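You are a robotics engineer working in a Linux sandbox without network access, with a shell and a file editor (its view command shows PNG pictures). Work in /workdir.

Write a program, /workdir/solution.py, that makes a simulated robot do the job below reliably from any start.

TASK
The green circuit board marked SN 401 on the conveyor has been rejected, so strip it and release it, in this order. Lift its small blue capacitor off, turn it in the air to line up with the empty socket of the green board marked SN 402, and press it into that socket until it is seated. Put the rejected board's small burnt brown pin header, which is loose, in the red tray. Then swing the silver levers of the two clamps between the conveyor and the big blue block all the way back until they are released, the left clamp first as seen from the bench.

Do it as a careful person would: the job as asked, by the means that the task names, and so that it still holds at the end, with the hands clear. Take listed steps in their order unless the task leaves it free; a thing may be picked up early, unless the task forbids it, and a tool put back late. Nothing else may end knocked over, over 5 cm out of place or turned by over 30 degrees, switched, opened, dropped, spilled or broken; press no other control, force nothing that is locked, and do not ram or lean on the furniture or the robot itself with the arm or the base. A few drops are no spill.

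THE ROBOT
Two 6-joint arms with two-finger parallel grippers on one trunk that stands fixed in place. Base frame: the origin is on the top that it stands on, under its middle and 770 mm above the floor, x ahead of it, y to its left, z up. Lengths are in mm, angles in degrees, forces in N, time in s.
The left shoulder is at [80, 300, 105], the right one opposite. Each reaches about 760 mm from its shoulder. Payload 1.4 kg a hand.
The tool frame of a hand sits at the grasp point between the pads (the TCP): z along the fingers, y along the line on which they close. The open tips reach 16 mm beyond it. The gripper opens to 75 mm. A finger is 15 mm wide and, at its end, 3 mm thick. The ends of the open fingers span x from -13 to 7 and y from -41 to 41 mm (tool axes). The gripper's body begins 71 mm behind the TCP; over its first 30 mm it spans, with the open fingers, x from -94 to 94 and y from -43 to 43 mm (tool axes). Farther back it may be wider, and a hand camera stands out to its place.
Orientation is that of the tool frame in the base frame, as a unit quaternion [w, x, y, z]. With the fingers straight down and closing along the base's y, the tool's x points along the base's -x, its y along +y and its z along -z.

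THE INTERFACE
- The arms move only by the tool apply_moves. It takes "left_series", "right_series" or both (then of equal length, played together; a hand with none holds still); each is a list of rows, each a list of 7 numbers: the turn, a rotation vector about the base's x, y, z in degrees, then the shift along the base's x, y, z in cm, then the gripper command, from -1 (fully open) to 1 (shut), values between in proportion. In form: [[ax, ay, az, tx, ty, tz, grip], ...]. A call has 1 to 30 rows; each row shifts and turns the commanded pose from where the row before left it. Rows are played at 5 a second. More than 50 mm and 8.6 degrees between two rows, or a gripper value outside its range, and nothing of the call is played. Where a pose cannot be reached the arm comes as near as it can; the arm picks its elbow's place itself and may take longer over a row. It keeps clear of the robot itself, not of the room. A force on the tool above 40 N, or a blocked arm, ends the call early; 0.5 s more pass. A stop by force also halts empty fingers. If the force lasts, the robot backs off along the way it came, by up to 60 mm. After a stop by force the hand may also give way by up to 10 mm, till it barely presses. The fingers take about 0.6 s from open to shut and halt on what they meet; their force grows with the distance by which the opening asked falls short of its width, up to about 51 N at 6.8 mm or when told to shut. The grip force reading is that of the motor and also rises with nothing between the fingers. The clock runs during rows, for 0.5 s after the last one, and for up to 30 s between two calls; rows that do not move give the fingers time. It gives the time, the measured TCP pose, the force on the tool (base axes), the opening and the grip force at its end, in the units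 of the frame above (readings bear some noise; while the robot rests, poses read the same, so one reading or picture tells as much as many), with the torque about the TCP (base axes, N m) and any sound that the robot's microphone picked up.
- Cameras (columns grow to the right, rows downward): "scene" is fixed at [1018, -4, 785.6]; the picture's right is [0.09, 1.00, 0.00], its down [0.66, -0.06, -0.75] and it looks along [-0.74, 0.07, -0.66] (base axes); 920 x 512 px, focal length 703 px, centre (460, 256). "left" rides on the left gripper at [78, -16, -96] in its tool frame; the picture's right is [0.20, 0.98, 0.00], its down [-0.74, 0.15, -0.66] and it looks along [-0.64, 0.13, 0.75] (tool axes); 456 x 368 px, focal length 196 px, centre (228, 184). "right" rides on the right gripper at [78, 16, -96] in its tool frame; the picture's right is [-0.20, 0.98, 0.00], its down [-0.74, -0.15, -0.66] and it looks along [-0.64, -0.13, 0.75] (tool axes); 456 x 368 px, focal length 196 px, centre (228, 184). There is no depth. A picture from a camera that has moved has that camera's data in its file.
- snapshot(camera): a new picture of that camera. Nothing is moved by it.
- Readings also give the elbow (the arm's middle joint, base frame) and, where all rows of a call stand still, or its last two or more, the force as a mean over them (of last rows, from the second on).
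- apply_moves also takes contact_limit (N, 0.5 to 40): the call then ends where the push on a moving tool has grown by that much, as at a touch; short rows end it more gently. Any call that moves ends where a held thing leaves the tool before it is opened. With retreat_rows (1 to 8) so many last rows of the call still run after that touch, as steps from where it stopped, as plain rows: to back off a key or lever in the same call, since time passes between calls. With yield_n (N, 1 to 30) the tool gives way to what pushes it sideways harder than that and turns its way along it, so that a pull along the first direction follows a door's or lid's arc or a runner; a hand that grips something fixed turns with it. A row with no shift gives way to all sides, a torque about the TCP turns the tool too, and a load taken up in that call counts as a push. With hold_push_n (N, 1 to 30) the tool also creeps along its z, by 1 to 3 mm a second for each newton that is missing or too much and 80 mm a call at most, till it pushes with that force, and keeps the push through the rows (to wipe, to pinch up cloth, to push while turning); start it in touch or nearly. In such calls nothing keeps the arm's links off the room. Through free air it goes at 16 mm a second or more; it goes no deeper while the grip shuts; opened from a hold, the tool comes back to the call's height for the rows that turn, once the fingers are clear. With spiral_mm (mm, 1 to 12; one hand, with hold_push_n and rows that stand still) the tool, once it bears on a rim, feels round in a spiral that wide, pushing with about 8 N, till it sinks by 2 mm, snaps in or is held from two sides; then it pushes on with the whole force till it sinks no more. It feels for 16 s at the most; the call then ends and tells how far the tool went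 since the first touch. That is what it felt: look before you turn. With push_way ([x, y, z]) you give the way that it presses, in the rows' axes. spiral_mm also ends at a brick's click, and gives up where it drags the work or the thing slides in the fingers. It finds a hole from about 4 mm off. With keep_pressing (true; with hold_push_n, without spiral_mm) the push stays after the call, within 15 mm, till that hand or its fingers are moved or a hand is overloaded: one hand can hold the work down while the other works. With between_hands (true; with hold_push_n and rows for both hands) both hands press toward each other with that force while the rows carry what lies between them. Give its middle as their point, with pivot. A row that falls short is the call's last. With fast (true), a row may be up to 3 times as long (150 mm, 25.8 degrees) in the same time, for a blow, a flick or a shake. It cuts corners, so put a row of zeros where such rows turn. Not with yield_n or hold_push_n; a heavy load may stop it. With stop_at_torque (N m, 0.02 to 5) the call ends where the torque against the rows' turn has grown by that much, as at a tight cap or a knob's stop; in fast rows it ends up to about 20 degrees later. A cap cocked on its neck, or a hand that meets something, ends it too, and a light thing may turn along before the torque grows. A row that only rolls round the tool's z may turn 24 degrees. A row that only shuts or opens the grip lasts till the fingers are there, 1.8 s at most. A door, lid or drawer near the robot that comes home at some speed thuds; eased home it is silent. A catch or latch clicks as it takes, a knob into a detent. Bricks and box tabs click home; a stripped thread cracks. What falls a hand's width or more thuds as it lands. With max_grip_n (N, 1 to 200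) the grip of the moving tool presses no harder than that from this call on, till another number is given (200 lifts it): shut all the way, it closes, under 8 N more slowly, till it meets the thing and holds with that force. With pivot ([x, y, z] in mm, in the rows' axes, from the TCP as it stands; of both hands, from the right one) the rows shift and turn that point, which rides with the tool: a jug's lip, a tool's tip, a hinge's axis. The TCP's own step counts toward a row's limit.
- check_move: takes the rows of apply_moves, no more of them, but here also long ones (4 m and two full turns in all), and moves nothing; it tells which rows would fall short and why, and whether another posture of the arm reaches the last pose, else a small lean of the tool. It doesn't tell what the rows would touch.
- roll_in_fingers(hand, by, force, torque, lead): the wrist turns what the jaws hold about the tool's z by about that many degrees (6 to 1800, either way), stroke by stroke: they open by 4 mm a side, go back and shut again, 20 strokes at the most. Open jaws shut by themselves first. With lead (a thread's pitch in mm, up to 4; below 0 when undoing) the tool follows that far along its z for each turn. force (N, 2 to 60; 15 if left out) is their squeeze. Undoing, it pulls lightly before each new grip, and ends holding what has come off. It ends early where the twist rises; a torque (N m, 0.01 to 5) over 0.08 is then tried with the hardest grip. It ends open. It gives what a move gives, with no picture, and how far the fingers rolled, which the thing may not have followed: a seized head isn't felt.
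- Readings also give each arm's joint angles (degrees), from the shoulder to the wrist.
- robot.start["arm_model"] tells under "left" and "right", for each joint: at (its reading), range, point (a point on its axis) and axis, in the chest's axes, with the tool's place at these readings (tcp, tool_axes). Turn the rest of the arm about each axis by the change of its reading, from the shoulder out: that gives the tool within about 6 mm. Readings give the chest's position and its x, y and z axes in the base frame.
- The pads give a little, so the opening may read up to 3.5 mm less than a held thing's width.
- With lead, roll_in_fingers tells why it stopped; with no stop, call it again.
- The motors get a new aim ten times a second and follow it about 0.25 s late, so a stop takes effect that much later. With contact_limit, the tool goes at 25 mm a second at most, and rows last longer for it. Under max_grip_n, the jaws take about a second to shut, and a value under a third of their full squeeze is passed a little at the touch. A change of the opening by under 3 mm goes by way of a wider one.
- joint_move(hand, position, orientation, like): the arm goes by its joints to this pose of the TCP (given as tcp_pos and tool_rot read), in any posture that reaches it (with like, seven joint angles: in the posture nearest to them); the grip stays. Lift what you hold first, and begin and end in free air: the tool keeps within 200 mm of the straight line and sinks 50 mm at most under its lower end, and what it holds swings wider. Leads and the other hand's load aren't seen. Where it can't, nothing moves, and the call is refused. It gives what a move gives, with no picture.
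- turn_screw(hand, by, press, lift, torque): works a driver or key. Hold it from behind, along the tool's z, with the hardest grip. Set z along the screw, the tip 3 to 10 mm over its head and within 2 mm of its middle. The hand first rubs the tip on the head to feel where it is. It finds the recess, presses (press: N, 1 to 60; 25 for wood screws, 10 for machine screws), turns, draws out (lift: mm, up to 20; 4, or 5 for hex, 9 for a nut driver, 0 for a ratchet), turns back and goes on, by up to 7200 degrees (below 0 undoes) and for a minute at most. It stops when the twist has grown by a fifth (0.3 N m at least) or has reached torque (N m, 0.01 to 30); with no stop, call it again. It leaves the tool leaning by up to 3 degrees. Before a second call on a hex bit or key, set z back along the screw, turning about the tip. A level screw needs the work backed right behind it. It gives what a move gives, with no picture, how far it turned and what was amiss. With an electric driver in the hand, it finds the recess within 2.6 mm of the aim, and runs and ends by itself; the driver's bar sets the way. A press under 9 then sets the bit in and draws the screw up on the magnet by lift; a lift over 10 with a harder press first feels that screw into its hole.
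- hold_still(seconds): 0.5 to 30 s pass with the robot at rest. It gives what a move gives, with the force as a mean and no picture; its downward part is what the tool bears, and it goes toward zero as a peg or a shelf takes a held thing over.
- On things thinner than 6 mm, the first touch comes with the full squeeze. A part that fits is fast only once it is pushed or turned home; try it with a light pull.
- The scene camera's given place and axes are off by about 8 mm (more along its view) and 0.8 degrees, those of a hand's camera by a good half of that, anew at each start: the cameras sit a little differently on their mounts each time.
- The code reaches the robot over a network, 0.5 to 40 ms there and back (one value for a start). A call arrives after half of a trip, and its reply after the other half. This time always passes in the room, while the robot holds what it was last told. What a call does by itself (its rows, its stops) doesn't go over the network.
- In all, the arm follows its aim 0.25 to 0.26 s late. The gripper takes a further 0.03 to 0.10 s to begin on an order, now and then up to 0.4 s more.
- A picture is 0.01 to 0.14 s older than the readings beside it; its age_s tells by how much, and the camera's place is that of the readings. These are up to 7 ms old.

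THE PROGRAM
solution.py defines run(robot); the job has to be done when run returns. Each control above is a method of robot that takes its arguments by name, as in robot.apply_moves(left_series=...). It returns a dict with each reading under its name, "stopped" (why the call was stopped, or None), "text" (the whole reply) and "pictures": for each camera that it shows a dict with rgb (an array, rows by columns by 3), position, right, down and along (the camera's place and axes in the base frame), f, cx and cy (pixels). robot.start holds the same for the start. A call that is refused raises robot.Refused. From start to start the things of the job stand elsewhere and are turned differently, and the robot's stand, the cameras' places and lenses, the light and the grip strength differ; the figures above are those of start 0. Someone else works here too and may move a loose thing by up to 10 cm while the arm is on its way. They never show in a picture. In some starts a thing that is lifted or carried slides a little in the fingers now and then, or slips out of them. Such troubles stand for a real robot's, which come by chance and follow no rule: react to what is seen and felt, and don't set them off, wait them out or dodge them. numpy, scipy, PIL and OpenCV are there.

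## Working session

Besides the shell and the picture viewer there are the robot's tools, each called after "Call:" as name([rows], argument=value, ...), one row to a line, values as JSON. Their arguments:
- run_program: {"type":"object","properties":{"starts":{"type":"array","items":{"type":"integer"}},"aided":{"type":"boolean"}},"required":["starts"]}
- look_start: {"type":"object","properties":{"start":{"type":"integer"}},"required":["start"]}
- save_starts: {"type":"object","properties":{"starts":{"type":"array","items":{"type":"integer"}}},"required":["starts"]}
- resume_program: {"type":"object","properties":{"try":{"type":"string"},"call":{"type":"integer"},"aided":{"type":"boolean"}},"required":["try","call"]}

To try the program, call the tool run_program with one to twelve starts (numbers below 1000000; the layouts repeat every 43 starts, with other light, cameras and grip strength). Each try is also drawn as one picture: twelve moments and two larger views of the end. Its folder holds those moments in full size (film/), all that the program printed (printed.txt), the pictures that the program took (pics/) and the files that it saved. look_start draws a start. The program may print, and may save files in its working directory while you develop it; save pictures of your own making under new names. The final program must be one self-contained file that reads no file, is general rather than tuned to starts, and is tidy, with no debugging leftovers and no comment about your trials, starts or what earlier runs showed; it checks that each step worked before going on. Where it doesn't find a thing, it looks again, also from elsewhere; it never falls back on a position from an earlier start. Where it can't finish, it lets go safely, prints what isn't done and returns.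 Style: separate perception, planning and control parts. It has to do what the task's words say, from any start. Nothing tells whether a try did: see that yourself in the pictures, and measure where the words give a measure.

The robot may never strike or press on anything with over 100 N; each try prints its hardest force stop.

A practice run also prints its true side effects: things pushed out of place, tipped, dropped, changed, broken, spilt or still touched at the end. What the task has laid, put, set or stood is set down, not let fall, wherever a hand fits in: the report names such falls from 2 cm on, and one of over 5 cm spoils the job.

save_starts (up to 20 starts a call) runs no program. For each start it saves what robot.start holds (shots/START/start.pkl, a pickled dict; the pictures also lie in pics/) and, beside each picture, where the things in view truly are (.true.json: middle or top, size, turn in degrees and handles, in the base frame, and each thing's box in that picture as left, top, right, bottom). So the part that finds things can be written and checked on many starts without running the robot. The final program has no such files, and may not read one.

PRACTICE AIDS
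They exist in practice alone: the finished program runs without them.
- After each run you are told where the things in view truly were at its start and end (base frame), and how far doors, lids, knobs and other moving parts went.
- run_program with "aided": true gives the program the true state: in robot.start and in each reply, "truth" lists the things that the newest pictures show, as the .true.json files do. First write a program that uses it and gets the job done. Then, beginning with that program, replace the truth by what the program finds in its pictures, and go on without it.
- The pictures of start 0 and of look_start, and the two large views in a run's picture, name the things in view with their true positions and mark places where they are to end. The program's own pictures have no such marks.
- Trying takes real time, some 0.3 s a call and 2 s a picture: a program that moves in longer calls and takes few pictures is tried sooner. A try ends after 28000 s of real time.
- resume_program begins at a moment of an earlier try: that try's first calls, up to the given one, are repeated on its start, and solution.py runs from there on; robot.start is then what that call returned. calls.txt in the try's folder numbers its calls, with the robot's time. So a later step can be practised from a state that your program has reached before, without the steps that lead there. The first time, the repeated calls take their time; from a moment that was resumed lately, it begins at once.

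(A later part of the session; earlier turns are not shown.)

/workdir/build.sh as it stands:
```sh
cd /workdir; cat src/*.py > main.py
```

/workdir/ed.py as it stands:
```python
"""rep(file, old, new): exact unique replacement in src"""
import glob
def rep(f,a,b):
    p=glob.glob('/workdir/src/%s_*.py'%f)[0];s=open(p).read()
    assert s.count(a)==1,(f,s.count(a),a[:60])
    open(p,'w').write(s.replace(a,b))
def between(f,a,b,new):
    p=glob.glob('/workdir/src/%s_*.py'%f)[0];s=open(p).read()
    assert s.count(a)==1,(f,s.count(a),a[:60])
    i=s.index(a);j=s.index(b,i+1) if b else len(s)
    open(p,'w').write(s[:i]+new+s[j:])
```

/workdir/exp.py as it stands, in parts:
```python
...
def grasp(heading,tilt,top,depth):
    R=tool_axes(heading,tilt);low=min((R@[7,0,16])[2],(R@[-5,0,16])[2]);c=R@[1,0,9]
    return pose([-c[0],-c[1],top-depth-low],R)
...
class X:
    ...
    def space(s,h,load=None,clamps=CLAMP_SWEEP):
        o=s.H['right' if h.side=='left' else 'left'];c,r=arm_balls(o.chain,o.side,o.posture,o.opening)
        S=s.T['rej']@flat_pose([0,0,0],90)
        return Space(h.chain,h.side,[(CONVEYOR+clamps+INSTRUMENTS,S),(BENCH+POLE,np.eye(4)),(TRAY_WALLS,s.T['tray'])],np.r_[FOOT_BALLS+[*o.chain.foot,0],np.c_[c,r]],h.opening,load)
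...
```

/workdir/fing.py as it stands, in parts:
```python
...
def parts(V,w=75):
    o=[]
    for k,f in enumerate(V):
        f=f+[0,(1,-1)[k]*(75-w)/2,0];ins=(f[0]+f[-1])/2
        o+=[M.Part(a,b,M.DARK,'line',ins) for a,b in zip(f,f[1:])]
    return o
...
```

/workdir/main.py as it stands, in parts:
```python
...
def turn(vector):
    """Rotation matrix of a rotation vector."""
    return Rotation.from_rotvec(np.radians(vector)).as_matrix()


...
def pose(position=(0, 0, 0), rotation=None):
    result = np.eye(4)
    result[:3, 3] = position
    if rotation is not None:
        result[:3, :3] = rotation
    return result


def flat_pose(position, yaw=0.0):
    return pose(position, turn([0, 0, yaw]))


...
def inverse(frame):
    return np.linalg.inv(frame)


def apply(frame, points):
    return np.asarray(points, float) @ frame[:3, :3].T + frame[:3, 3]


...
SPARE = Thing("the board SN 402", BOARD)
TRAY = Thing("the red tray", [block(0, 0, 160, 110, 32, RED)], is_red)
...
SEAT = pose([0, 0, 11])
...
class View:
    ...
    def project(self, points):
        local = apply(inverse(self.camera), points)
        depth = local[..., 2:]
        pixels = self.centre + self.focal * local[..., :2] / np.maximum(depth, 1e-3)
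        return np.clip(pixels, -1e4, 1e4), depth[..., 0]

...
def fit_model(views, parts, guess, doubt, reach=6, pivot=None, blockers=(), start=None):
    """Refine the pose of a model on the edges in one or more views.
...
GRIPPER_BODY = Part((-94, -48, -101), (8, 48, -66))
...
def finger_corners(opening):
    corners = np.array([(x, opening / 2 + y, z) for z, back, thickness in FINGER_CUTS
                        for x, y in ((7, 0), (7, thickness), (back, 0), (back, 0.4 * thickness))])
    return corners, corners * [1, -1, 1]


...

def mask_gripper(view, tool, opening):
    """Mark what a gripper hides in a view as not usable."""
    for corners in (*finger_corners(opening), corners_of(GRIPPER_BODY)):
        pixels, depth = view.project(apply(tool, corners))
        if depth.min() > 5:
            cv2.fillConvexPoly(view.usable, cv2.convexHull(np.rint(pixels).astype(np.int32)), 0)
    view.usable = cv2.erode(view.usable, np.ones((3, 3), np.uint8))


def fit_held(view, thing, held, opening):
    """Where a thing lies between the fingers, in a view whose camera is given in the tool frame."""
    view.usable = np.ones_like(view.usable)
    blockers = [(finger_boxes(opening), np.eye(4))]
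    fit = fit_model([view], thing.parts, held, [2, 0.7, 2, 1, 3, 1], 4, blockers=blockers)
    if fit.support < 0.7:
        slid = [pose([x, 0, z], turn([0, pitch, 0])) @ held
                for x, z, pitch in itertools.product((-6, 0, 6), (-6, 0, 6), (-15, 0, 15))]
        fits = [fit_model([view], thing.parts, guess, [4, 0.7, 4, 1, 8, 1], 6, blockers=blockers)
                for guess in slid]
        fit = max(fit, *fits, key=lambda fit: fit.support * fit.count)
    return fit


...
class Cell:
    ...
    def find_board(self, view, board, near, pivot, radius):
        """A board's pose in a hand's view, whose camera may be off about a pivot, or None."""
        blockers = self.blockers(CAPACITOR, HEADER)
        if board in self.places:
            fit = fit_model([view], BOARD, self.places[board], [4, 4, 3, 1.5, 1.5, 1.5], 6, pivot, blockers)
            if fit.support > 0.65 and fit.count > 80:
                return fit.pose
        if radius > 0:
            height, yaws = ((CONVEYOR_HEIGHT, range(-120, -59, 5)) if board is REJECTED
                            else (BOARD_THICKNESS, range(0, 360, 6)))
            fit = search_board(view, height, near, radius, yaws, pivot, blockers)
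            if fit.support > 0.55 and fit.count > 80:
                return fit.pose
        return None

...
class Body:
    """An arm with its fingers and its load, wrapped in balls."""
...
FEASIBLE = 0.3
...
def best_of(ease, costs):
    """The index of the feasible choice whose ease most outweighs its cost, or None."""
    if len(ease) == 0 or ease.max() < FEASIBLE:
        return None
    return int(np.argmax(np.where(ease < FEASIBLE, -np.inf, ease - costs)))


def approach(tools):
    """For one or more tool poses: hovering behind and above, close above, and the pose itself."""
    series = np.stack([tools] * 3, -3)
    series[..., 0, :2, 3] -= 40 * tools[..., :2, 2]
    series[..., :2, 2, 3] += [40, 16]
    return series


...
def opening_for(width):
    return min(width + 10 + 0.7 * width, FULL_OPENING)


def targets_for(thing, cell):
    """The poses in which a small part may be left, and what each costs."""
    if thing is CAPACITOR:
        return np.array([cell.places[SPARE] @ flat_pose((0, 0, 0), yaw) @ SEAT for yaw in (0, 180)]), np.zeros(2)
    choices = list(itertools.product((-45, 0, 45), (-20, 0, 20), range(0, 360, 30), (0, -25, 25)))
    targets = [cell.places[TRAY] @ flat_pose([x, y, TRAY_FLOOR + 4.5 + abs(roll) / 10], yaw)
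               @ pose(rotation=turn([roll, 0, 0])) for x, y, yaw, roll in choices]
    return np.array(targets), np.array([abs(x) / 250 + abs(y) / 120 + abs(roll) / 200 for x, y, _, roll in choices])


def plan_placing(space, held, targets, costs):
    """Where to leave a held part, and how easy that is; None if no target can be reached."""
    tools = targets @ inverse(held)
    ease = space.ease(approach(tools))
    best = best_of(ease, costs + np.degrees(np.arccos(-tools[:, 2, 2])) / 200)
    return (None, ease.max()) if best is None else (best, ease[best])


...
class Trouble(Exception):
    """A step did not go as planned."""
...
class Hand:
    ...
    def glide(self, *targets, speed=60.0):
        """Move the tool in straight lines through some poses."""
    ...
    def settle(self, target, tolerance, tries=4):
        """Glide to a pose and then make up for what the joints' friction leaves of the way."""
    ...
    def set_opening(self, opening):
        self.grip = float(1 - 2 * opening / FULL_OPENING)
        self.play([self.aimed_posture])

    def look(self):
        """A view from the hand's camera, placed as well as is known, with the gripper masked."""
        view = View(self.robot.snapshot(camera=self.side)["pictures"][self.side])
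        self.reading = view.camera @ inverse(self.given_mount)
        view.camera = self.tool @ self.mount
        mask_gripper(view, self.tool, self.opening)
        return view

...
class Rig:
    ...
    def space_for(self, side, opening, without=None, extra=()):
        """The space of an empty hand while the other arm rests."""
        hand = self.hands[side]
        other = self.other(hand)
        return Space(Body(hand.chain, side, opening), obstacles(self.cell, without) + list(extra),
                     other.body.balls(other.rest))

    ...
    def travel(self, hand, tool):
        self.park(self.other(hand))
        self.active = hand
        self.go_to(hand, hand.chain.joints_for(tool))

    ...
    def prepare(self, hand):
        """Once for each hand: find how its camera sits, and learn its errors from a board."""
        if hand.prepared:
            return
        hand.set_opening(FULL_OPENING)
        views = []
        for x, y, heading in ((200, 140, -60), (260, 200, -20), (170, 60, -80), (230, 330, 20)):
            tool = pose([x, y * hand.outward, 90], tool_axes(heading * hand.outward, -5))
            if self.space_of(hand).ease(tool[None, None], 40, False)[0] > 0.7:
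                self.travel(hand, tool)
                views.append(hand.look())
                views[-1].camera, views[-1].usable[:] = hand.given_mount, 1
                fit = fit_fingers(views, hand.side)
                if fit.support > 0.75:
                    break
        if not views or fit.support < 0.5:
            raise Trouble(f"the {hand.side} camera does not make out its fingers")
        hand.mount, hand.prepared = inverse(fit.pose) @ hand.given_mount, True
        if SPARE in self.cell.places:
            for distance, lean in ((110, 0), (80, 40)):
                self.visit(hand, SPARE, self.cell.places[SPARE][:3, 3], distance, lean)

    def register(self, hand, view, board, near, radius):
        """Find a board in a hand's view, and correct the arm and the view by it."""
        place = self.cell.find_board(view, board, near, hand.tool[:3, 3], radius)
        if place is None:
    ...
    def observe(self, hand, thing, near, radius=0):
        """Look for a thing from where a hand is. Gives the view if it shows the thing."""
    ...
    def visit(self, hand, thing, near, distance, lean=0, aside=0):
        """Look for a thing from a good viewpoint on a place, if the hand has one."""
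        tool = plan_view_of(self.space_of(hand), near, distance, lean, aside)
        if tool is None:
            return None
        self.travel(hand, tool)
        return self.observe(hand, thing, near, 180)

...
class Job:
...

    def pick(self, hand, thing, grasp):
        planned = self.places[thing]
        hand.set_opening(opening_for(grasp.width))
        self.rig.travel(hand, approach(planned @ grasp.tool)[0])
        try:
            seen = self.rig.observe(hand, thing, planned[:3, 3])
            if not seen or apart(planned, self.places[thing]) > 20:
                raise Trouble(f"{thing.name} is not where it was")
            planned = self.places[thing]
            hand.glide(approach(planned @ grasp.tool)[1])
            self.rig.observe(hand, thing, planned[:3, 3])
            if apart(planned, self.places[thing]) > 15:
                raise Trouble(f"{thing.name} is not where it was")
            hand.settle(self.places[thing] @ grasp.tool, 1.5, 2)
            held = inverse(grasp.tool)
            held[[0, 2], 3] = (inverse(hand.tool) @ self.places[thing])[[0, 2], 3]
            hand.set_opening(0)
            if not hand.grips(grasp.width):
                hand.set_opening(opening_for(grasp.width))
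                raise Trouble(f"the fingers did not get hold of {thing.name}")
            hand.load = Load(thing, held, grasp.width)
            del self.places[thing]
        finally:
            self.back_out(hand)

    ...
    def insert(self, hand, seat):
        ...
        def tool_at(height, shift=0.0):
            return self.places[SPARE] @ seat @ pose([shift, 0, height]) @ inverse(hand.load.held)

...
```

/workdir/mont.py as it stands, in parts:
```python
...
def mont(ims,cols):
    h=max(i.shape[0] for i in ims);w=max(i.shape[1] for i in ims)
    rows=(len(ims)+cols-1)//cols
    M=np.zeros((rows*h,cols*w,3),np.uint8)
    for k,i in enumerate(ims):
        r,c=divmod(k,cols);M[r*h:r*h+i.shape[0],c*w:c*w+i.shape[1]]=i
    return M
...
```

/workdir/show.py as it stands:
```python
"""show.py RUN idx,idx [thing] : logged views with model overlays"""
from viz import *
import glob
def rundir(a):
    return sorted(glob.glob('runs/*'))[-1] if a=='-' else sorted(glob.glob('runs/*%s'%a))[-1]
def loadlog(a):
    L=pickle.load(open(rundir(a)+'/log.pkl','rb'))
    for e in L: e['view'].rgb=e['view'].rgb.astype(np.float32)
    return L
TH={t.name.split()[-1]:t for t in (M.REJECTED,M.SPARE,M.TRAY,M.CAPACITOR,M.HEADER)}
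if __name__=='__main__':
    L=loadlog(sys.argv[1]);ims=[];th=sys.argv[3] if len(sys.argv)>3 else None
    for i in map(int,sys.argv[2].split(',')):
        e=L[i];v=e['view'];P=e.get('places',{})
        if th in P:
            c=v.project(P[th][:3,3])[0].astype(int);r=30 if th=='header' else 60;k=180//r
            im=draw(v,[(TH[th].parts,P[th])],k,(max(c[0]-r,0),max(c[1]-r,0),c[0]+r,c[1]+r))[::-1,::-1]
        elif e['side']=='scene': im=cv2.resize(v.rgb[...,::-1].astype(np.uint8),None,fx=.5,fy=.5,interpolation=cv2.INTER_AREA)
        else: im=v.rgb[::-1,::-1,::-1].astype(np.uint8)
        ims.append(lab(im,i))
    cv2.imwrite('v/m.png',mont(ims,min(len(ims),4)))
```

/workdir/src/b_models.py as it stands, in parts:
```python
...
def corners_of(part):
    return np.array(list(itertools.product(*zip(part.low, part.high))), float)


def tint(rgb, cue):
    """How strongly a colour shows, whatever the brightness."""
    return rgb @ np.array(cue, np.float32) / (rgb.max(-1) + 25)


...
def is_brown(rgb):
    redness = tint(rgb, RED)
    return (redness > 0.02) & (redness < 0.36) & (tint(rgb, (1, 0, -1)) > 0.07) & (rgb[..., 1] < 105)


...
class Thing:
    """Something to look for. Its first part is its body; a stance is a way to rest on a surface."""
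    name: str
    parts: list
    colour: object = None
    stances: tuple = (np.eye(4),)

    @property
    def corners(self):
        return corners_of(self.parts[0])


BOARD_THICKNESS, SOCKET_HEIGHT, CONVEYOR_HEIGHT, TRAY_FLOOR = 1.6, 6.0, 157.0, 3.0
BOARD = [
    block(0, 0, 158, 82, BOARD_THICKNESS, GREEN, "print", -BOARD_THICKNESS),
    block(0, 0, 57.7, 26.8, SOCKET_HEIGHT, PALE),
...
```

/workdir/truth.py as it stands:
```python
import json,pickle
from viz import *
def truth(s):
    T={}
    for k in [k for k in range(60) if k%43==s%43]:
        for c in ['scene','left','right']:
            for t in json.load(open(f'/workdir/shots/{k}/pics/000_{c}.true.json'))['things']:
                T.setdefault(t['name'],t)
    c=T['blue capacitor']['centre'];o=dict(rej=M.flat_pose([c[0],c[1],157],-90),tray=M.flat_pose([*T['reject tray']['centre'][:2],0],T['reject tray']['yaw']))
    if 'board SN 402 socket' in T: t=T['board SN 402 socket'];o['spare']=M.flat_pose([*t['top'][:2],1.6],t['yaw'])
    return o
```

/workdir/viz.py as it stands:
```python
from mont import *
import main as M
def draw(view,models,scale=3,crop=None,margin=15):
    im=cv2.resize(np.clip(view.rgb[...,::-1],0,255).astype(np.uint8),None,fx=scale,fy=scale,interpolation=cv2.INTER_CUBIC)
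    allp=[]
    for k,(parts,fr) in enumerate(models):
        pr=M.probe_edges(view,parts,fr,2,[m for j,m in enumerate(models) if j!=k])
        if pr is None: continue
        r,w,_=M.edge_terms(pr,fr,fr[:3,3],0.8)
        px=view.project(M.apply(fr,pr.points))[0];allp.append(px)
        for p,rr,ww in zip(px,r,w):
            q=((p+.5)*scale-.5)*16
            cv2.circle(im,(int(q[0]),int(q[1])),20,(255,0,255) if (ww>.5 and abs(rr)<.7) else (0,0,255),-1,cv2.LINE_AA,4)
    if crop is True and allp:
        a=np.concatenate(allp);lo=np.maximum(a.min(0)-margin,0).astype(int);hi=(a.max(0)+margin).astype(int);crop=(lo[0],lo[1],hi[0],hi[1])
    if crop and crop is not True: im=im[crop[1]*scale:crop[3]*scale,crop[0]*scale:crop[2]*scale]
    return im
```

```bash
cd /workdir; export OMP_NUM_THREADS=1; cat > e1.py <<'E'
from ed import *
rep('b','''    return (redness > 0.02) & (redness < 0.36) & (tint(rgb, (1, 0, -1)) > 0.07) & (rgb[..., 1] < 105)''',
'''    warm = (tint(rgb, (1, 0, -1)) > 0.07) & (tint(rgb, (0, 1, -1)) < 0.16)
    return warm & (redness > 0.02) & (redness < 0.36) & (rgb[..., 1] < 130)''')
rep('b','1.6, 6.0, 157.0, 3.0','1.6, 6.0, 157.0, 4.0')
rep('b','''        return corners_of(self.parts[0])
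''','''        return corners_of(self.parts[0])

    def shift(self, first, second):
        """How far a corner moves at most between two poses."""
        return np.linalg.norm(apply(second - first, self.corners), axis=1).max()
''')
between('e','def mask_gripper','def fit_held','''def mask_gripper(view, tool, opening, load):
    """Mark what a gripper and the corners of its load hide in a view as not usable."""
    for corners in (*finger_corners(opening), corners_of(GRIPPER_BODY), *load):
        pixels, depth = view.project(apply(tool, corners))
        if depth.min() > 5:
            cv2.fillConvexPoly(view.usable, cv2.convexHull(np.rint(pixels).astype(np.int32)), 0)
    view.usable = cv2.erode(view.usable, np.ones((3, 3), np.uint8))


def squared(held):
    """A held part's pose in the tool frame, set flat and midway between the pads."""
    normal = held[:3, np.argmax(np.abs(held[1, :3]))]
    return pose(held[:3, 3] * [1, 0, 1], turn(np.degrees(np.cross(normal, [0, normal[1], 0]))) @ held[:3, :3])


''')
rep('e','''    fit = fit_model([view], thing.parts, held, [2, 0.7, 2, 1, 3, 1], 4, blockers=blockers)''','''    held = squared(held)
    fit = fit_model([view], thing.parts, held, [2, 0.7, 2, 0.3, 3, 0.3], 4, blockers=blockers)''')
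rep('e','''pose([x, 0, z], turn([0, pitch, 0])) @ held
''','''pose(held[:3, 3] + [x, 0, z], turn([0, pitch, 0]) @ held[:3, :3])
''')
rep('e','[4, 0.7, 4, 1, 8, 1]','[4, 0.7, 4, 0.3, 8, 0.3]')
rep('p','''    @property
    def body(self):
        load = apply(self.load.held, self.load.thing.corners) if self.load else ()
        return Body(self.chain, self.side, self.opening, load)
''','''    @property
    def load_corners(self):
        return [apply(self.load.held, self.load.thing.corners)] if self.load else []

    @property
    def body(self):
        return Body(self.chain, self.side, self.opening, *self.load_corners)
''')
rep('p','mask_gripper(view, self.tool, self.opening)','mask_gripper(view, self.tool, self.opening, self.load_corners)')
rep('g','if fit.support > 0.65 and fit.count > 80:','if fit.support > 0.6 and fit.count > 80:')
rep('m','''        return np.array([cell.places[SPARE] @ flat_pose((0, 0, 0), yaw) @ SEAT for yaw in (0, 180)]), np.zeros(2)
''','''        choices = list(itertools.product((0, 180), (0, -3, 3)))
        targets = [cell.places[SPARE] @ SEAT @ pose(rotation=turn([0, 0, yaw]) @ turn([0, pitch, 0]))
                   for yaw, pitch in choices]
        return np.array(targets), np.array([abs(pitch) / 8 for _, pitch in choices])
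''')
rep('m','TRAY_FLOOR + 4.5 + abs(roll) / 10','TRAY_FLOOR + 6.5 + abs(roll) / 10')
rep('m','''    """Where to leave a held part, and how easy that is; None if no target can be reached."""
    tools = targets @ inverse(held)
    ease = space.ease(approach(tools))
    best = best_of(ease, costs + np.degrees(np.arccos(-tools[:, 2, 2])) / 200)
    return (None, ease.max()) if best is None else (best, ease[best])
''','''    """At which target to leave a held part, and how easy that is; None if none can be reached."""
    tools = targets @ inverse(held)
    ease = space.ease(approach(tools))
    best = best_of(ease, costs + np.degrees(np.arccos(-tools[:, 2, 2])) / 200)
    return (None, 0.0) if best is None else (best, max(ease[best] - costs[best] / 2, FEASIBLE))
''')
rep('r','self.places[SPARE] @ seat @ pose([shift, 0, height]) @','self.places[SPARE] @ pose([shift, 0, height]) @ seat @')
between('r','    def pick(self','            held = inverse(grasp.tool)','''    def pick(self, hand, thing, grasp):
        """Come down on a part, following it by sight, and lift it."""

        def track(must_see):
            planned = self.places[thing]
            seen = self.rig.observe(hand, thing, planned[:3, 3])
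            series = approach(self.places[thing] @ grasp.tool)
            ease = self.rig.space_for(hand.side, hand.opening, thing).ease(series[None])[0]
            if (must_see and not seen) or thing.shift(planned, self.places[thing]) > 15 or ease < 0:
                raise Trouble(f"{thing.name} is not where it was")
            return series

        hand.set_opening(opening_for(grasp.width))
        self.rig.travel(hand, approach(self.places[thing] @ grasp.tool)[0])
        series = track(must_see=True)
        try:
            hand.glide(series[1])
            hand.settle(track(must_see=False)[2], 1.5, 2)
''')
rep('q','''                self.visit(hand, SPARE, self.cell.places[SPARE][:3, 3], distance, lean)
''','''                self.visit(hand, SPARE, self.cell.places[SPARE][:3, 3], distance, lean)
            tray = self.cell.places.get(TRAY)
            if tray is not None and np.linalg.norm((tray - self.cell.places[SPARE])[:3, 3]) < 280:
                self.visit(hand, TRAY, tray[:3, 3], 160)
''')
E
python e1.py; sh build.sh; python t16.py | cut -c1-120 | awk '{ if ($0 !~ /\| l w18 t.. m0.[789]/ || $0 ~ /none|\| r/) print }'
```

```text
15 [574.  74.] | none > l w18 t48 m0.77 stop [220. 140.] 0 r w18 t20 m1.00 0.9s | l w18 t40 m0.83 0.2s
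23 [524.  24.] | l w18 t42 m0.82 0.0s | r w18 t46 m0.78 0.4s
27 [524.  74.] | none > l w18 t38 m0.85 stop [220. 140.] 0 r w18 t20 m1.00 0.6s | l w18 t38 m0.85 0.6s
28 [524.  74.] | l w18 t38 m0.85 0.0s | r w18 t54 m0.65 0.4s
30 [574.  74.] | l w18 t48 m0.77 0.0s | r w18 t60 m0.46 0.3s
31 [524.  74.] | none > l w18 t38 m0.85 stop [185. 140.] 0 r w18 t16 m0.97 0.6s | l w18 t38 m0.85 0.5s
33 [574.  24.] | l w18 t50 m0.75 0.0s | r w18 t52 m0.67 0.2s
35 [574. -76.] | none > r w48 t46 m0.53 stop [150. 105.] 0 l w18 t20 m1.00 0.6s | r w18 t40 m0.83 0.2s
38 [524.  74.] | r w48 t50 m0.46 0.1s | l w18 t32 m0.90 0.1s
```

Call:
run_program(starts=[1,15,23], aided=true)

```text
start 1: the program ran to its end; ended at 219 s after 126 calls; force stops 0; side effects: none; picture: runs/022_start1/film.png
truly, at the start (base frame, mm): blue capacitor middle [574.0, 24.0, 174.0], turned -48.0 degrees; board SN 402 socket top [282.0, 171.0, 2.0], turned -5.0 degrees; burnt pin header middle [545.0, 24.0, 162.0], turned -90.0 degrees; reject tray middle [248.0, -269.0, 16.0], turned -136.0 degrees; left swing clamp middle [644.0, 87.0, 199.0], turned to 58.0 degrees (shut 0.0, open 58.0); right swing clamp middle [644.0, -41.0, 198.0], turned to 58.0 degrees (shut 0.0, open 58.0); circuit board middle [282.0, 171.0, 4.0], turned -5.0 degrees; board carrier middle [574.0, -476.0, 156.0], turned -90.0 degrees; small pin header middle [675.0, -408.0, 165.0], turned -115.0 degrees; left clamp piston middle [618.0, 92.0, 169.0], slid to 1.6 (shut 0.0, open 4.0); small pin header middle [678.0, -432.0, 165.0], turned -68.0 degrees; board carrier middle [574.0, 559.0, 156.0], turned -90.0 degrees; circuit board middle [574.0, 24.0, 159.0], turned -90.0 degrees; board carrier middle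 [574.0, 24.0, 156.0], turned -90.0 degrees; small pin header middle [681.0, -456.0, 165.0], turned -71.0 degrees; small pin header middle [704.0, -412.0, 165.0], turned -77.0 degrees
truly, at the end (base frame, mm): blue capacitor middle [285.0, 170.0, 13.0], turned -4.0 degrees; board SN 402 socket top [285.0, 170.0, 2.0], turned -4.0 degrees; burnt pin header middle [251.0, -280.0, 10.0], turned -134.0 degrees; reject tray middle [248.0, -269.0, 16.0], turned -136.0 degrees; left swing clamp middle [664.0, 101.0, 199.0], turned to 0.4 degrees (shut 0.0, open 58.0); right swing clamp middle [658.0, -28.0, 198.0], turned to 14.1 degrees (shut 0.0, open 58.0); tester lid middle [200.0, 660.0, 94.0], turned to -0.0 degrees (shut 0.0, open 100.0); reverse button middle [245.0, -620.0, 60.0], slid to -0.0 (shut 0.0, open 3.0); stop button middle [245.0, -680.0, 60.0], slid to -0.0 (shut 0.0, open 3.0); lamp switch middle [330.0, -545.0, 65.0], turned to 0.0 degrees (shut 0.0, open 90.0); forward button middle [245.0, -740.0, 60.0], slid to -0.0 (shut 0.0, open 3.0); measure button middle [7.0, -690.0, 41.0], slid to -0.0 (shut 0.0, open 3.0); emergency stop switch middle [265.0, -840.0, 79.0], slid to 0.0 (shut 0.0, open 8.0); board carrier middle [574.0, -476.0, 156.0], turned -90.0 degrees
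truly, parts that move: left swing clamp turns from 0 (shut) to 58 (open) degrees: 58 at the start, 0.4 to 58 on the way, 0.4 at the end; right swing clamp turns from 0 (shut) to 58 (open) degrees: 58 at the start, 14.1 to 58 on the way, 14.1 at the end; left clamp piston slides from 0 (shut) to 4 (open) mm: 1.6 at the start, -0 to 1.6 on the way, -0 at the end; tester lid turns from 0 (shut) to 100 (open) degrees: -0 at the start, -0 to -0 on the way, -0 at the end; lamp switch turns from 0 (shut) to 90 (open) degrees: 0 at the start, 0 to 0 on the way, 0 at the end; right socket contact slides from 0 (shut) to 2 (open) mm: -0 at the start, -0 to -0 on the way, -0 at the end; main switch turns from 0 (shut) to 90 (open) degrees: 90 at the start, 90 to 90 on the way, 90 at the end; right clamp piston slides from 0 (shut) to 4 (open) mm: 1.6 at the start, -0 to 1.6 on the way, -0 at the end
Trying again: the fingers did not get hold of the right lever.
Trying again: the right lever stands otherwise than thought.
All steps are done.
sim 219s cpu 37s views 38

start 15: the program ran to its end; ended at 358 s after 204 calls; force stops 0; side effects: none; picture: runs/022_start15/film.png
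truly, at the start (base frame, mm): blue capacitor middle [574.0, 74.0, 174.0], turned -48.0 degrees; board SN 402 socket top [99.0, 130.0, 2.0], turned -90.0 degrees; burnt pin header middle [545.0, 74.0, 162.0], turned -90.0 degrees; reject tray middle [247.0, -74.0, 16.0], turned 27.0 degrees; left swing clamp middle [644.0, 137.0, 199.0], turned to 58.0 degrees (shut 0.0, open 58.0); right swing clamp middle [644.0, 9.0, 198.0], turned to 58.0 degrees (shut 0.0, open 58.0); board carrier middle [574.0, -426.0, 156.0], turned -90.0 degrees; lamp switch middle [330.0, -495.0, 65.0], turned to 0.0 degrees (shut 0.0, open 90.0); main switch middle [255.0, -495.0, 65.0], turned to 90.0 degrees (shut 0.0, open 90.0); left clamp piston middle [618.0, 142.0, 169.0], slid to 1.6 (shut 0.0, open 4.0); board carrier middle [574.0, 74.0, 156.0], turned -90.0 degrees; circuit board middle [574.0, 74.0, 159.0], turned -90.0 degrees; board carrier middle [574.0, 609.0, 156.0], turned -90.0 degrees; circuit board middle [99.0, 130.0, 4.0], turned -90.0 degrees
truly, at the end (base frame, mm): blue capacitor middle [98.0, 131.0, 13.0], turned -90.0 degrees; board SN 402 socket top [99.0, 131.0, 2.0], turned -90.0 degrees; burnt pin header middle [545.0, 74.0, 162.0], turned -90.0 degrees; reject tray middle [247.0, -74.0, 16.0], turned 27.0 degrees; left swing clamp middle [664.0, 151.0, 199.0], turned to 0.1 degrees (shut 0.0, open 58.0); right swing clamp middle [658.0, 22.0, 198.0], turned to 15.3 degrees (shut 0.0, open 58.0); tester lid middle [200.0, 710.0, 94.0], turned to -0.0 degrees (shut 0.0, open 100.0); stop button middle [245.0, -630.0, 60.0], slid to -0.0 (shut 0.0, open 3.0); main switch middle [255.0, -495.0, 65.0], turned to 90.0 degrees (shut 0.0, open 90.0);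 test button middle [48.0, 615.0, 65.0], slid to -0.0 (shut 0.0, open 3.0); forward button middle [245.0, -690.0, 60.0], slid to -0.0 (shut 0.0, open 3.0); lamp switch middle [330.0, -495.0, 65.0], turned to 0.0 degrees (shut 0.0, open 90.0); emergency stop switch middle [265.0, -790.0, 79.0], slid to 0.0 (shut 0.0, open 8.0); tester power switch middle [45.0, 800.0, 70.0], turned to 0.0 degrees (shut 0.0, open 90.0); board carrier middle [574.0, 609.0, 156.0], turned -90.0 degrees; board carrier middle [574.0, -426.0, 156.0], turned -90.0 degrees
truly, parts that move: left swing clamp turns from 0 (shut) to 58 (open) degrees: 58 at the start, 0.1 to 58 on the way, 0.1 at the end; right swing clamp turns from 0 (shut) to 58 (open) degrees: 58 at the start, 15.3 to 58 on the way, 15.3 at the end; lamp switch turns from 0 (shut) to 90 (open) degrees: 0 at the start, 0 to 0 on the way, 0 at the end; main switch turns from 0 (shut) to 90 (open) degrees: 90 at the start, 90 to 90 on the way, 90 at the end; left clamp piston slides from 0 (shut) to 4 (open) mm: 1.6 at the start, -0 to 1.6 on the way, -0 at the end; tester lid turns from 0 (shut) to 100 (open) degrees: -0 at the start, -0 to -0 on the way, -0 at the end; test button slides from 0 (shut) to 3 (open) mm: -0 at the start, -0 to -0 on the way, -0 at the end; tester power switch turns from 0 (shut) to 90 (open) degrees: 0 at the start, 0 to 0 on the way, 0 at the end
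All steps are done.
sim 358s cpu 57s views 58

start 23: the program ran to its end; ended at 214 s after 126 calls; force stops 0; side effects: none; picture: runs/022_start23/film.png
truly, at the start (base frame, mm): blue capacitor middle [524.0, 24.0, 174.0], turned -48.0 degrees; board SN 402 socket top [253.0, 170.0, 2.0], turned -106.0 degrees; burnt pin header middle [495.0, 24.0, 162.0], turned -90.0 degrees; reject tray middle [238.0, -342.0, 16.0], turned -76.0 degrees; left swing clamp middle [594.0, 87.0, 199.0], turned to 58.0 degrees (shut 0.0, open 58.0); right swing clamp middle [594.0, -41.0, 198.0], turned to 58.0 degrees (shut 0.0, open 58.0); board carrier middle [524.0, -476.0, 156.0], turned -90.0 degrees; circuit board middle [253.0, 170.0, 4.0], turned -106.0 degrees; lamp switch middle [280.0, -545.0, 65.0], turned to 0.0 degrees (shut 0.0, open 90.0); board carrier middle [524.0, 559.0, 156.0], turned -90.0 degrees; circuit board middle [524.0, 24.0, 159.0], turned -90.0 degrees; board carrier middle [524.0, 24.0, 156.0], turned -90.0 degrees; main switch middle [205.0, -545.0, 65.0], turned to 90.0 degrees (shut 0.0, open 90.0); reverse button middle [195.0, -620.0, 60.0], slid to -0.0 (shut 0.0, open 3.0); tester lid middle [150.0, 660.0, 94.0], turned to -0.0 degrees (shut 0.0, open 100.0)
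truly, at the end (base frame, mm): blue capacitor middle [252.0, 167.0, 13.0], turned -107.0 degrees; board SN 402 socket top [252.0, 167.0, 2.0], turned -107.0 degrees; burnt pin header middle [229.0, -304.0, 10.0], turned -168.0 degrees; reject tray middle [238.0, -342.0, 16.0], turned -76.0 degrees; left swing clamp middle [614.0, 101.0, 199.0], turned to -0.0 degrees (shut 0.0, open 58.0); right swing clamp middle [610.0, -27.0, 198.0], turned to 8.8 degrees (shut 0.0, open 58.0); tester lid middle [150.0, 660.0, 94.0], turned to -0.0 degrees (shut 0.0, open 100.0); main switch middle [205.0, -545.0, 65.0], turned to 90.0 degrees (shut 0.0, open 90.0); reverse button middle [195.0, -620.0, 60.0], slid to -0.0 (shut 0.0, open 3.0); lamp switch middle [280.0, -545.0, 65.0], turned to 0.0 degrees (shut 0.0, open 90.0); stop button middle [195.0, -680.0, 60.0], slid to -0.0 (shut 0.0, open 3.0); forward button middle [195.0, -740.0, 60.0], slid to -0.0 (shut 0.0, open 3.0); test button middle [-2.0, 565.0, 65.0], slid to -0.0 (shut 0.0, open 3.0); emergency stop switch middle [215.0, -840.0, 79.0], slid to 0.0 (shut 0.0, open 8.0); board carrier middle [524.0, 559.0, 156.0], turned -90.0 degrees; board carrier middle [524.0, -476.0, 156.0], turned -90.0 degrees
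truly, parts that move: left swing clamp turns from 0 (shut) to 58 (open) degrees: 58 at the start, -0 to 58 on the way, -0 at the end; right swing clamp turns from 0 (shut) to 58 (open) degrees: 58 at the start, 8.8 to 58 on the way, 8.8 at the end; lamp switch turns from 0 (shut) to 90 (open) degrees: 0 at the start, 0 to 0 on the way, 0 at the end; main switch turns from 0 (shut) to 90 (open) degrees: 90 at the start, 90 to 90 on the way, 90 at the end; reverse button slides from 0 (shut) to 3 (open) mm: -0 at the start, -0 to -0 on the way, -0 at the end; tester lid turns from 0 (shut) to 100 (open) degrees: -0 at the start, -0 to -0 on the way, -0 at the end; test button slides from 0 (shut) to 3 (open) mm: -0 at the start, -0 to -0 on the way, -0 at the end; right socket contact slides from 0 (shut) to 2 (open) mm: -0 at the start, -0 to -0 on the way, -0 at the end
All steps are done.
sim 214s cpu 30s views 35
```

```bash
cd /workdir; export OMP_NUM_THREADS=1; for s in 1 23; do grep -A60 "release left" runs/022_start$s/events.txt | grep -v "reg 40" | cut -c1-150; done; echo; grep -v "reg 40\|nudge" runs/022_start15/events.txt | cut -c1-130
```

```text
122.7  release left
122.7   locate 401 l
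122.7    prepare l
128.4    observe 401 v22 [575.6  21.  157.4]/-90.7
131.7   lever left v23 True 1.00 n12 58.0 [ 0.4  2.7 -0.4] [58.0]
131.7   swing_lever l left left t66 [-20.3 -20.3]
133.8    lever left v24 True 1.00 n10 58.0 [ 0.4  2.5 -0.5] [58.0]
136.4    settled [0.3 1.  2.3]
137.4    shut 5.6
149.6   lever left v25 True 1.00 n14 0.0 [0.7 0.8 0.3] [0.4]
149.6  release right
149.6   locate 401 r
149.6    prepare r
162.0     mount fit 0.96 n81 [-4.1 -2.1  4.8]/0.1
165.4     observe 402 v27 [297.  169.2   1.7]/-3.6
170.0     observe 402 v28 [299.  168.1   1.6]/-4.6
173.7    observe 401 v29 [587.6  21.1 156.5]/-89.8
177.1   lever right v30 True 1.00 n12 55.5 [-0.1  0.6  0.2] [58.0]
177.1   swing_lever r right right t66 [22. 22.]
179.3    lever right v31 True 1.00 n10 56.2 [ 0.1  0.4 -0.1] [58.0]
182.0    settled [-0.8  0.5  1.7]
183.2    shut 11.6
186.7    TROUBLE the fingers did not get hold of the right lever
186.7   locate 401 r
186.7    prepare r
190.2    observe 401 v32 [585.4  23.1 156.4]/-89.1
193.5   lever right v33 True 1.00 n16 32.9 [ 0.2  0.1 -0.2] [37.7]
193.5   locate 401 r
193.5    prepare r
197.4    observe 401 v34 [585.1  24.  157.2]/-88.8
201.1   lever right v35 True 1.00 n14 32.3 [-0.4 -2.5 -0.7] [37.7]
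201.1   swing_lever r right right t68 [21.9 21.9]
203.4    lever right v36 True 1.00 n14 34.6 [-0.5 -3.3 -0.9] [37.7]
206.1    settled [-1.  -0.5  0.5]
207.0    shut 5.9
213.6   lever right v37 True 1.00 n16 8.8 [-1.  -2.5 -1.2] [14.1]
213.6  withdraw
140.9  release left
140.9   locate 401 l
140.9    prepare l
146.5    observe 401 v24 [521.5  30.3 158.7]/-90.3
149.8   lever left v25 True 1.00 n14 58.0 [ 0.   0.5 -0.1] [58.0]
149.8   swing_lever l left left t56 [-21.4 -21.4]
152.0    lever left v26 True 1.00 n14 58.0 [ 0.3  0.6 -0.3] [58.0]
154.6    settled [-1.2 -0.9  1.4]
155.6    shut 5.8
168.0   lever left v27 True 1.00 n16 0.0 [1.1 1.4 0.6] [-0.0]
168.0  release right
168.0   locate 401 r
168.0    prepare r
180.8     mount fit 0.82 n77 [ 5.8  1.6 -4.3]/-0.1
184.0     observe 402 v29 [258.1 161.3   1.6]/-108.8
186.1     observe 402 v30 [259.8 159.5   1.8]/-107.1
190.0    observe 401 v31 [532.1  15.5 156.1]/-90.7
193.5   lever right v32 True 1.00 n16 55.4 [-0.1  0.1  0.1] [58.0]
193.5   swing_lever r right right t58 [24.3 24.3]
195.8    lever right v33 True 1.00 n16 56.6 [-0.1  1.   0.1] [58.0]
199.2    settled [0.7 0.4 2.2]
200.2    shut 5.8
209.3   lever right v34 True 1.00 n18 7.2 [-0.6 -0.9 -0.3] [8.8]
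209.3  withdraw

  7.8  overview 401[573.6  75.4 157. ]/-90.7 402[101.3 135.8   1.6]/-91.3 tray[239.2 -69.2   0. ]/24.0 capacitor[568.4  77.1 167.9
  7.8  locate capacitor
  7.8   prepare l
 18.9    mount fit 1.00 n91 [6.4 3.6 1.8]/-0.3
 21.3    observe 402 v2 [106.6 127.9   1.7]/-91.3
 22.4    observe 402 v3 [107.6 127.3   1.5]/-91.1
 25.1    observe tray v4 [256.9 -79.3   0. ]/26.0
 28.2   observe capacitor v5 [581.6  69.3 173.7]/132.4
 28.2  pick l capacitor w18 t50
 31.6   observe capacitor v6 [580.2  70.9 174. ]/132.4
 33.8   observe capacitor v7 [578.6  66.2 174. ]/131.1
 36.2   settled [-0.6 -0.1 -1.7]
 37.1   shut 18.1
 39.3  deliver l
 39.3   stop_over l
 39.3    set_down l [220. 140.  11.]/88.9
 48.2     let go [220.2 146.6  23.3]/89.2
 50.4  locate capacitor
 50.4   prepare l
 53.7   observe capacitor v8 [221.8 142.6  11. ]/89.9
 53.7  locate capacitor r
 53.7   prepare r
 64.6    mount fit 0.84 n67 [-8.5 -3.2 10.7]/-0.1
 67.9    observe 402 v10 [ 97.3 127.2   1.6]/-90.7
 70.4    observe 402 v11 [ 97.8 126.9   1. ]/-90.0
 74.3    observe tray v12 [241.8 -81.8   0. ]/28.0
 77.0   observe capacitor v13 [213.6 142.8  10.8]/89.0
 77.0  pick r capacitor w18 t20
 80.1   observe capacitor v14 [214.  142.4  10.8]/89.0
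 82.2   observe capacitor v15 [211.1 142.3  10.7]/89.5
 85.1   settled [-0.2 -0.6 -0.2]
 86.0   shut 18.1
 88.0  deliver r
 90.2   observe 402 v16 [ 96.3 127.1   2.2]/-89.8
 90.2   held fit 0.88 n59 [ 1.1  0.  15.9]/-180.0 [   0.1 -159.8    0. ]
 90.2   insert r [ 0.  0. 11.]/180.0
 92.0    observe 402 v17 [ 97.5 126.5   1.9]/-90.0
 92.0    held fit 0.87 n58 [ 0.7 -0.3 16.6]/-180.0 [   0.  -160.    -0.1]
 93.9    observe 402 v18 [ 97.6 126.4   1.8]/-90.0
 93.9    held fit 0.88 n59 [ 0.7 -0.3 16.8]/180.0 [  -0.  -160.2   -0. ]
 97.8    settled [ 0.2  0.6 -0.6]
102.5    observe 402 v19 [ 97.  127.    2.4]/-89.9
102.5    held fit 0.87 n59 [ 0.8 -0.4 16.9]/180.0 [  -0.  -158.4   -0. ]
107.3    settled [-0.2  0.2  0.2]
112.0    let go [ 96.3 121.5  34. ]/-90.1
114.0  locate capacitor
114.0   prepare r
115.9   observe capacitor v20 [ 97.8 129.9  12. ]/88.9
115.9  press r
117.3   shut 0.0
119.3   observe 402 v21 [ 95.8 128.4   2.3]/-89.6
122.6   settled [-0.3 -0.6 -0.3]
130.3  measure_seat r
134.0   observe 402 v22 [ 95.8 129.2   2. ]/-89.2
139.5   observe 402 v23 [ 94.9 129.2   1.3]/-89.4
139.5  seat [ 3.1 -0.1  3. ] [  11.7   -0.2 -179.5]
139.5  pick r capacitor w18 t20
143.6   observe capacitor v24 [ 95.9 130.7  12.6]/91.7
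145.9   observe capacitor v25 [ 97.8 132.9  12.9]/91.8
149.0   settled [0.1 0.  0.1]
150.0   shut 18.1
151.9  deliver r
153.5   observe 402 v26 [ 97.3 127.9   2.3]/-89.6
153.5   held fit 0.89 n66 [ 4.9 -0.3 13.8]/-180.0 [   0.  -155.3    0.1]
153.5   insert r [-0. -0. 11.]/180.0
155.4    observe 402 v27 [ 97.9 127.9   1.5]/-89.8
155.4    held fit 0.86 n63 [ 5.8 -0.1 12.6]/-180.0 [   0.1 -154.5    0. ]
157.4    observe 402 v28 [ 97.4 127.6   1.4]/-89.7
157.4    held fit 0.88 n65 [ 6.4 -0.1 12.1]/-179.9 [   0.1 -154.1    0. ]
161.6    settled [ 0.3 -1.  -0.9]
166.2    observe 402 v29 [ 97.  128.    2.2]/-89.7
166.2    held fit 0.84 n61 [ 6.  -0.5 12.1]/180.0 [  -0.  -152.2   -0. ]
168.8    settled [0.1 0.2 1. ]
173.3    let go [ 96.4 128.5  31.7]/-89.8
175.2  locate capacitor
175.2   prepare r
177.3   observe capacitor v30 [ 97.2 131.6  12. ]/89.4
177.3  press r
178.6   shut 0.0
180.6   observe 402 v31 [ 96.1 129.    2.3]/-89.4
183.7   settled [-0.5 -1.3 -0.5]
192.1  measure_seat r
195.8   observe 402 v32 [ 96.1 129.4   1.8]/-89.1
201.3   observe 402 v33 [ 95.4 129.3   1.2]/-89.3
201.3  seat [ 0.1 -1.1 -0.2] [  -0.1   -1.  -179.7]
208.2  overview tray[239.4 -69.2   0. ]/24.0
208.2  locate header
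208.2   prepare r
214.1   observe header v35 NOT SEEN
220.2   overview header[403.  119.6   2.5]/94.7
220.2   prepare r
227.8   observe header v37 NOT SEEN
227.8   prepare r
230.6   observe header v38 NOT SEEN
230.6   prepare r
233.3   observe header v39 NOT SEEN
233.3   prepare r
235.9   observe header v40 NOT SEEN
235.9   prepare r
239.0   observe header v41 NOT SEEN
239.0   prepare r
241.8   observe header v42 NOT SEEN
241.8   prepare r
245.0   observe header v43 [ 225.4 -136.8    2.5]/27.7
245.0  locate tray r
245.0   prepare r
247.7   observe tray v44 [244.9 -75.5   0. ]/27.0
247.7  release left
247.7   locate 401 l
247.7    prepare l
258.6    observe 401 v45 [580.3  68.8 156.6]/-89.8
262.7   lever left v46 True 1.00 n14 58.0 [ 0.1 -0.8 -0.1] [58.0]
262.7   swing_lever l left left t62 [-15.7 -15.7]
264.9    lever left v47 True 1.00 n14 57.3 [ 0.2 -2.5 -0.2] [58.0]
267.5    settled [-0.3  0.6  0.8]
268.4    shut 5.9
280.3   lever left v48 True 1.00 n17 0.0 [0.5 0.5 0.2] [0.1]
280.3  release right
280.3   locate 401 r
280.3    prepare r
293.3    observe 401 v49 NOT SEEN
293.3    prepare r
304.6    observe 401 v50 NOT SEEN
317.2    overview 401[573.6  75.4 157. ]/-90.8
317.2    prepare r
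323.2    observe 401 v52 [574.7  72.2 152. ]/-90.7
327.3   lever right v53 True 1.00 n12 56.9 [-0.4  1.8  0.4] [58.0]
327.3   swing_lever r right right t76 [25.6 40.6]
329.5    lever right v54 True 1.00 n10 58.0 [-0.9  3.8  0.9] [58.0]
332.8    settled [ 0.1 -0.4  1. ]
333.7    shut 5.9
341.8   lever right v55 True 1.00 n16 14.0 [0.4 1.3 0.7] [15.3]
341.8   locate 401 r
341.8    prepare r
348.1    observe 401 v56 [573.8  74.  153.6]/-90.5
352.1   lever right v57 True 1.00 n16 8.9 [0.5 1.2 0.5] [15.3]
352.1  withdraw
```

```bash
cd /workdir; export OMP_NUM_THREADS=1; python show.py 022_start15 18,19,22,23,35,43,49,50,52,54,55,57; grep "reg 40" runs/022_start15/events.txt | tail -12 | cut -c1-100
```

```text
258.6      reg 401 0.79 n340 [ 0.  -0.3  0.3 -1.5  1.7 -0.8 -1.2]
262.7     reg 401 False [ 0.  -0.3  0.3 -1.5  1.7 -0.8 -1.2]
264.9      reg 401 False [ 0.  -0.3  0.3 -1.5  1.7 -0.8 -1.2]
280.3     reg 401 0.86 n230 [ 0.  -0.3  0.4 -1.5  1.7 -0.6 -0.9]
293.3      reg 401 False [-0.   0.7  0.3  0.6  0.1 -1.2  0.2]
304.6      reg 401 False [-0.   0.7  0.3  0.6  0.1 -1.2  0.2]
323.2      reg 401 0.70 n253 [-0.   0.3  0.6  0.4  0.3 -1.  -0.7]
327.3     reg 401 False [-0.   0.3  0.6  0.4  0.3 -1.  -0.7]
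329.5      reg 401 False [-0.   0.3  0.6  0.4  0.3 -1.  -0.7]
341.8     reg 401 1.00 n82 [ 0.   0.3  0.3  0.4  0.5 -0.4 -1.7]
348.1      reg 401 0.71 n288 [ 0.  -0.2  1.2 -0.2  0.4 -0.6 -0.8]
352.1     reg 401 False [ 0.  -0.2  1.2 -0.2  0.4 -0.6 -0.8]
```

View /workdir/v/m.png

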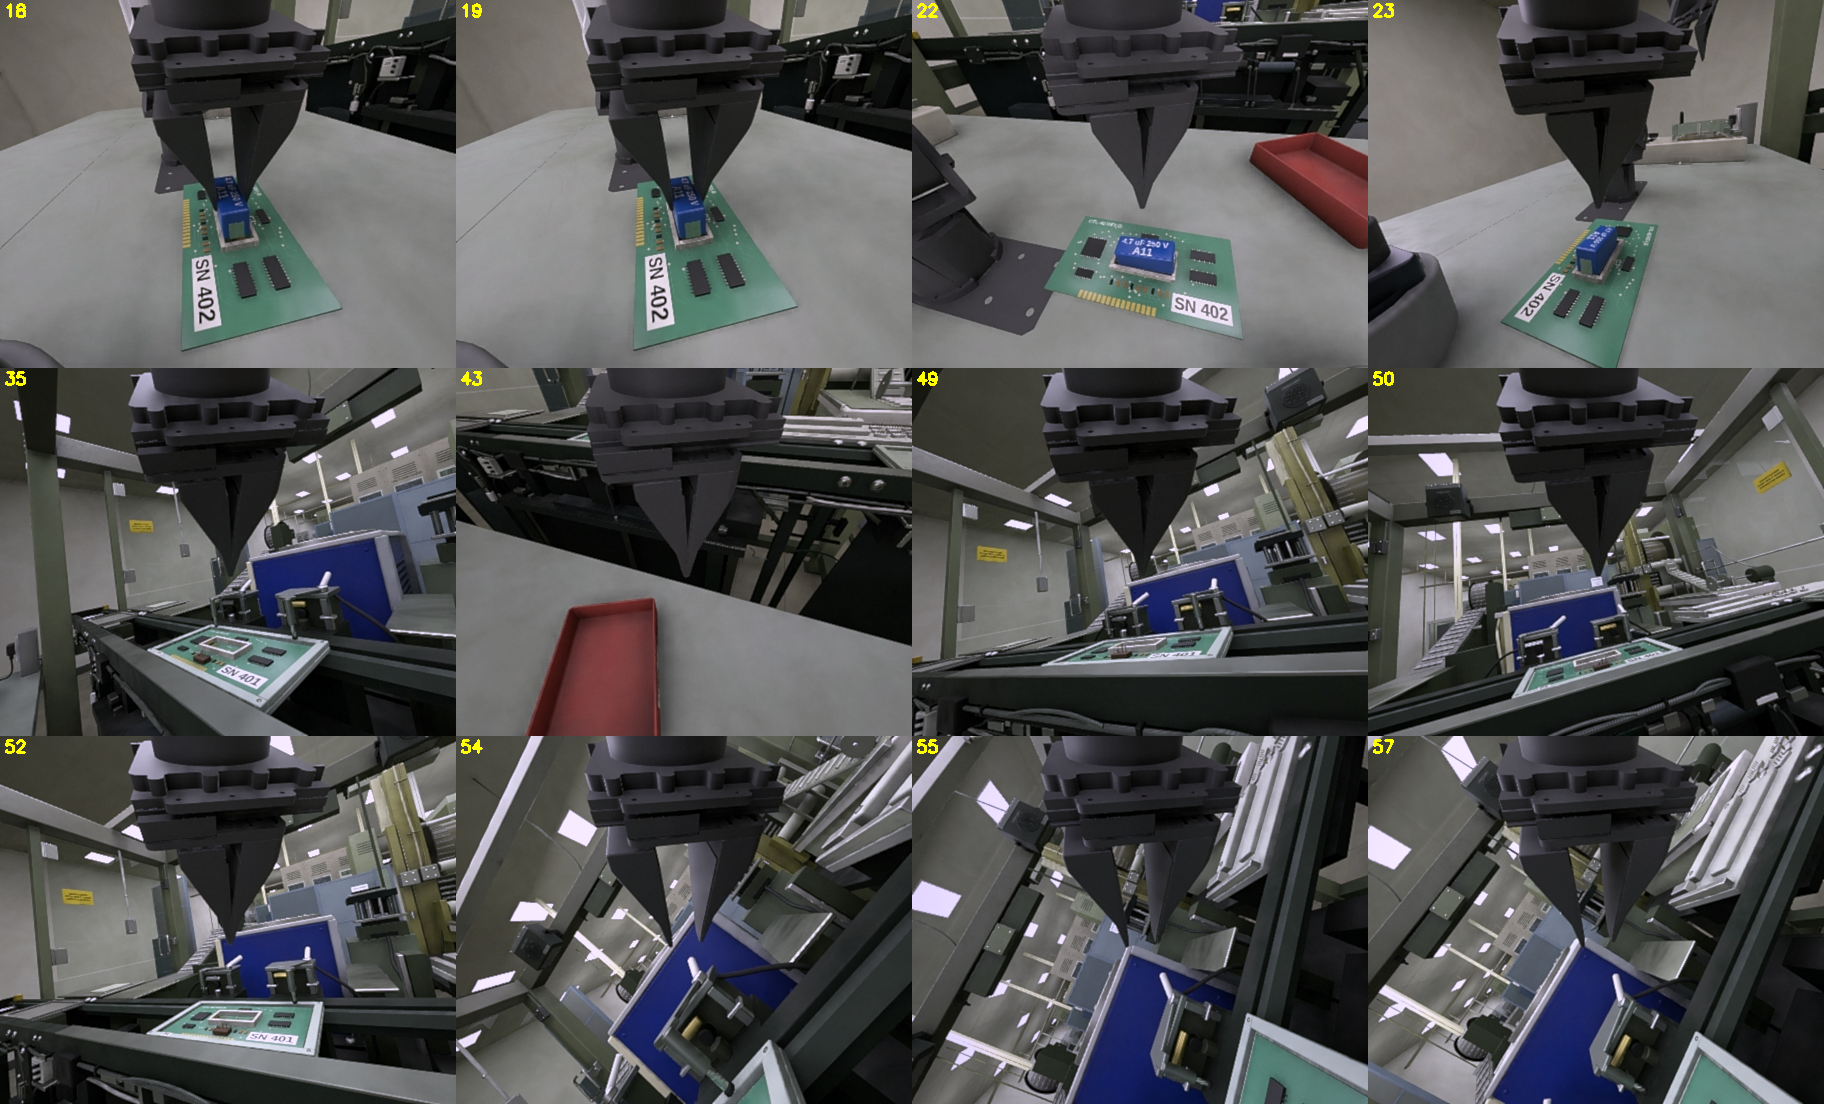

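```bash
cd /workdir; export OMP_NUM_THREADS=1; tail -8 runs/022_start15/calls.txt | cut -c1-250; cat > t23.py <<'E'
from show import *
L=loadlog('022_start15');ims=[]
for i,c in ((46,'left'),(48,'left'),(53,'right'),(55,'right')):
    e=L[i];v=e['view'];st=e['places']['401']@M.STATION
    p=v.project(M.apply(st,np.add(M.PIVOTS[c],[0,10,-15])))[0].astype(int);r=60
    ims.append(lab(cv2.resize(v.rgb[max(p[1]-r,0):p[1]+r,p[0]-r:p[0]+r,::-1].clip(0,255).astype(np.uint8)[::-1,::-1],(420,420),interpolation=cv2.INTER_CUBIC),i))
a=mont(ims,4);ims=[]
for i in (0,51):
    v=L[i]['view'];p=v.project(np.array([650,74,190.]))[0].astype(int)
    ims.append(lab(cv2.resize(v.rgb[-130:,p[0]-140:p[0]+140,::-1].clip(0,255).astype(np.uint8),None,fx=3,fy=3,interpolation=cv2.INTER_CUBIC),i))
cv2.imwrite('v/m.png',np.vstack([a[:,:1680],mont(ims,2)[:,:1680]]))
E
python t23.py
```

```text
197 341.8 s apply_moves
198 341.9 s snapshot
199 348.1 s apply_moves
200 348.2 s snapshot
201 349.1 s apply_moves
202 352.1 s apply_moves
203 352.1 s snapshot
204 357.6 s apply_moves
```

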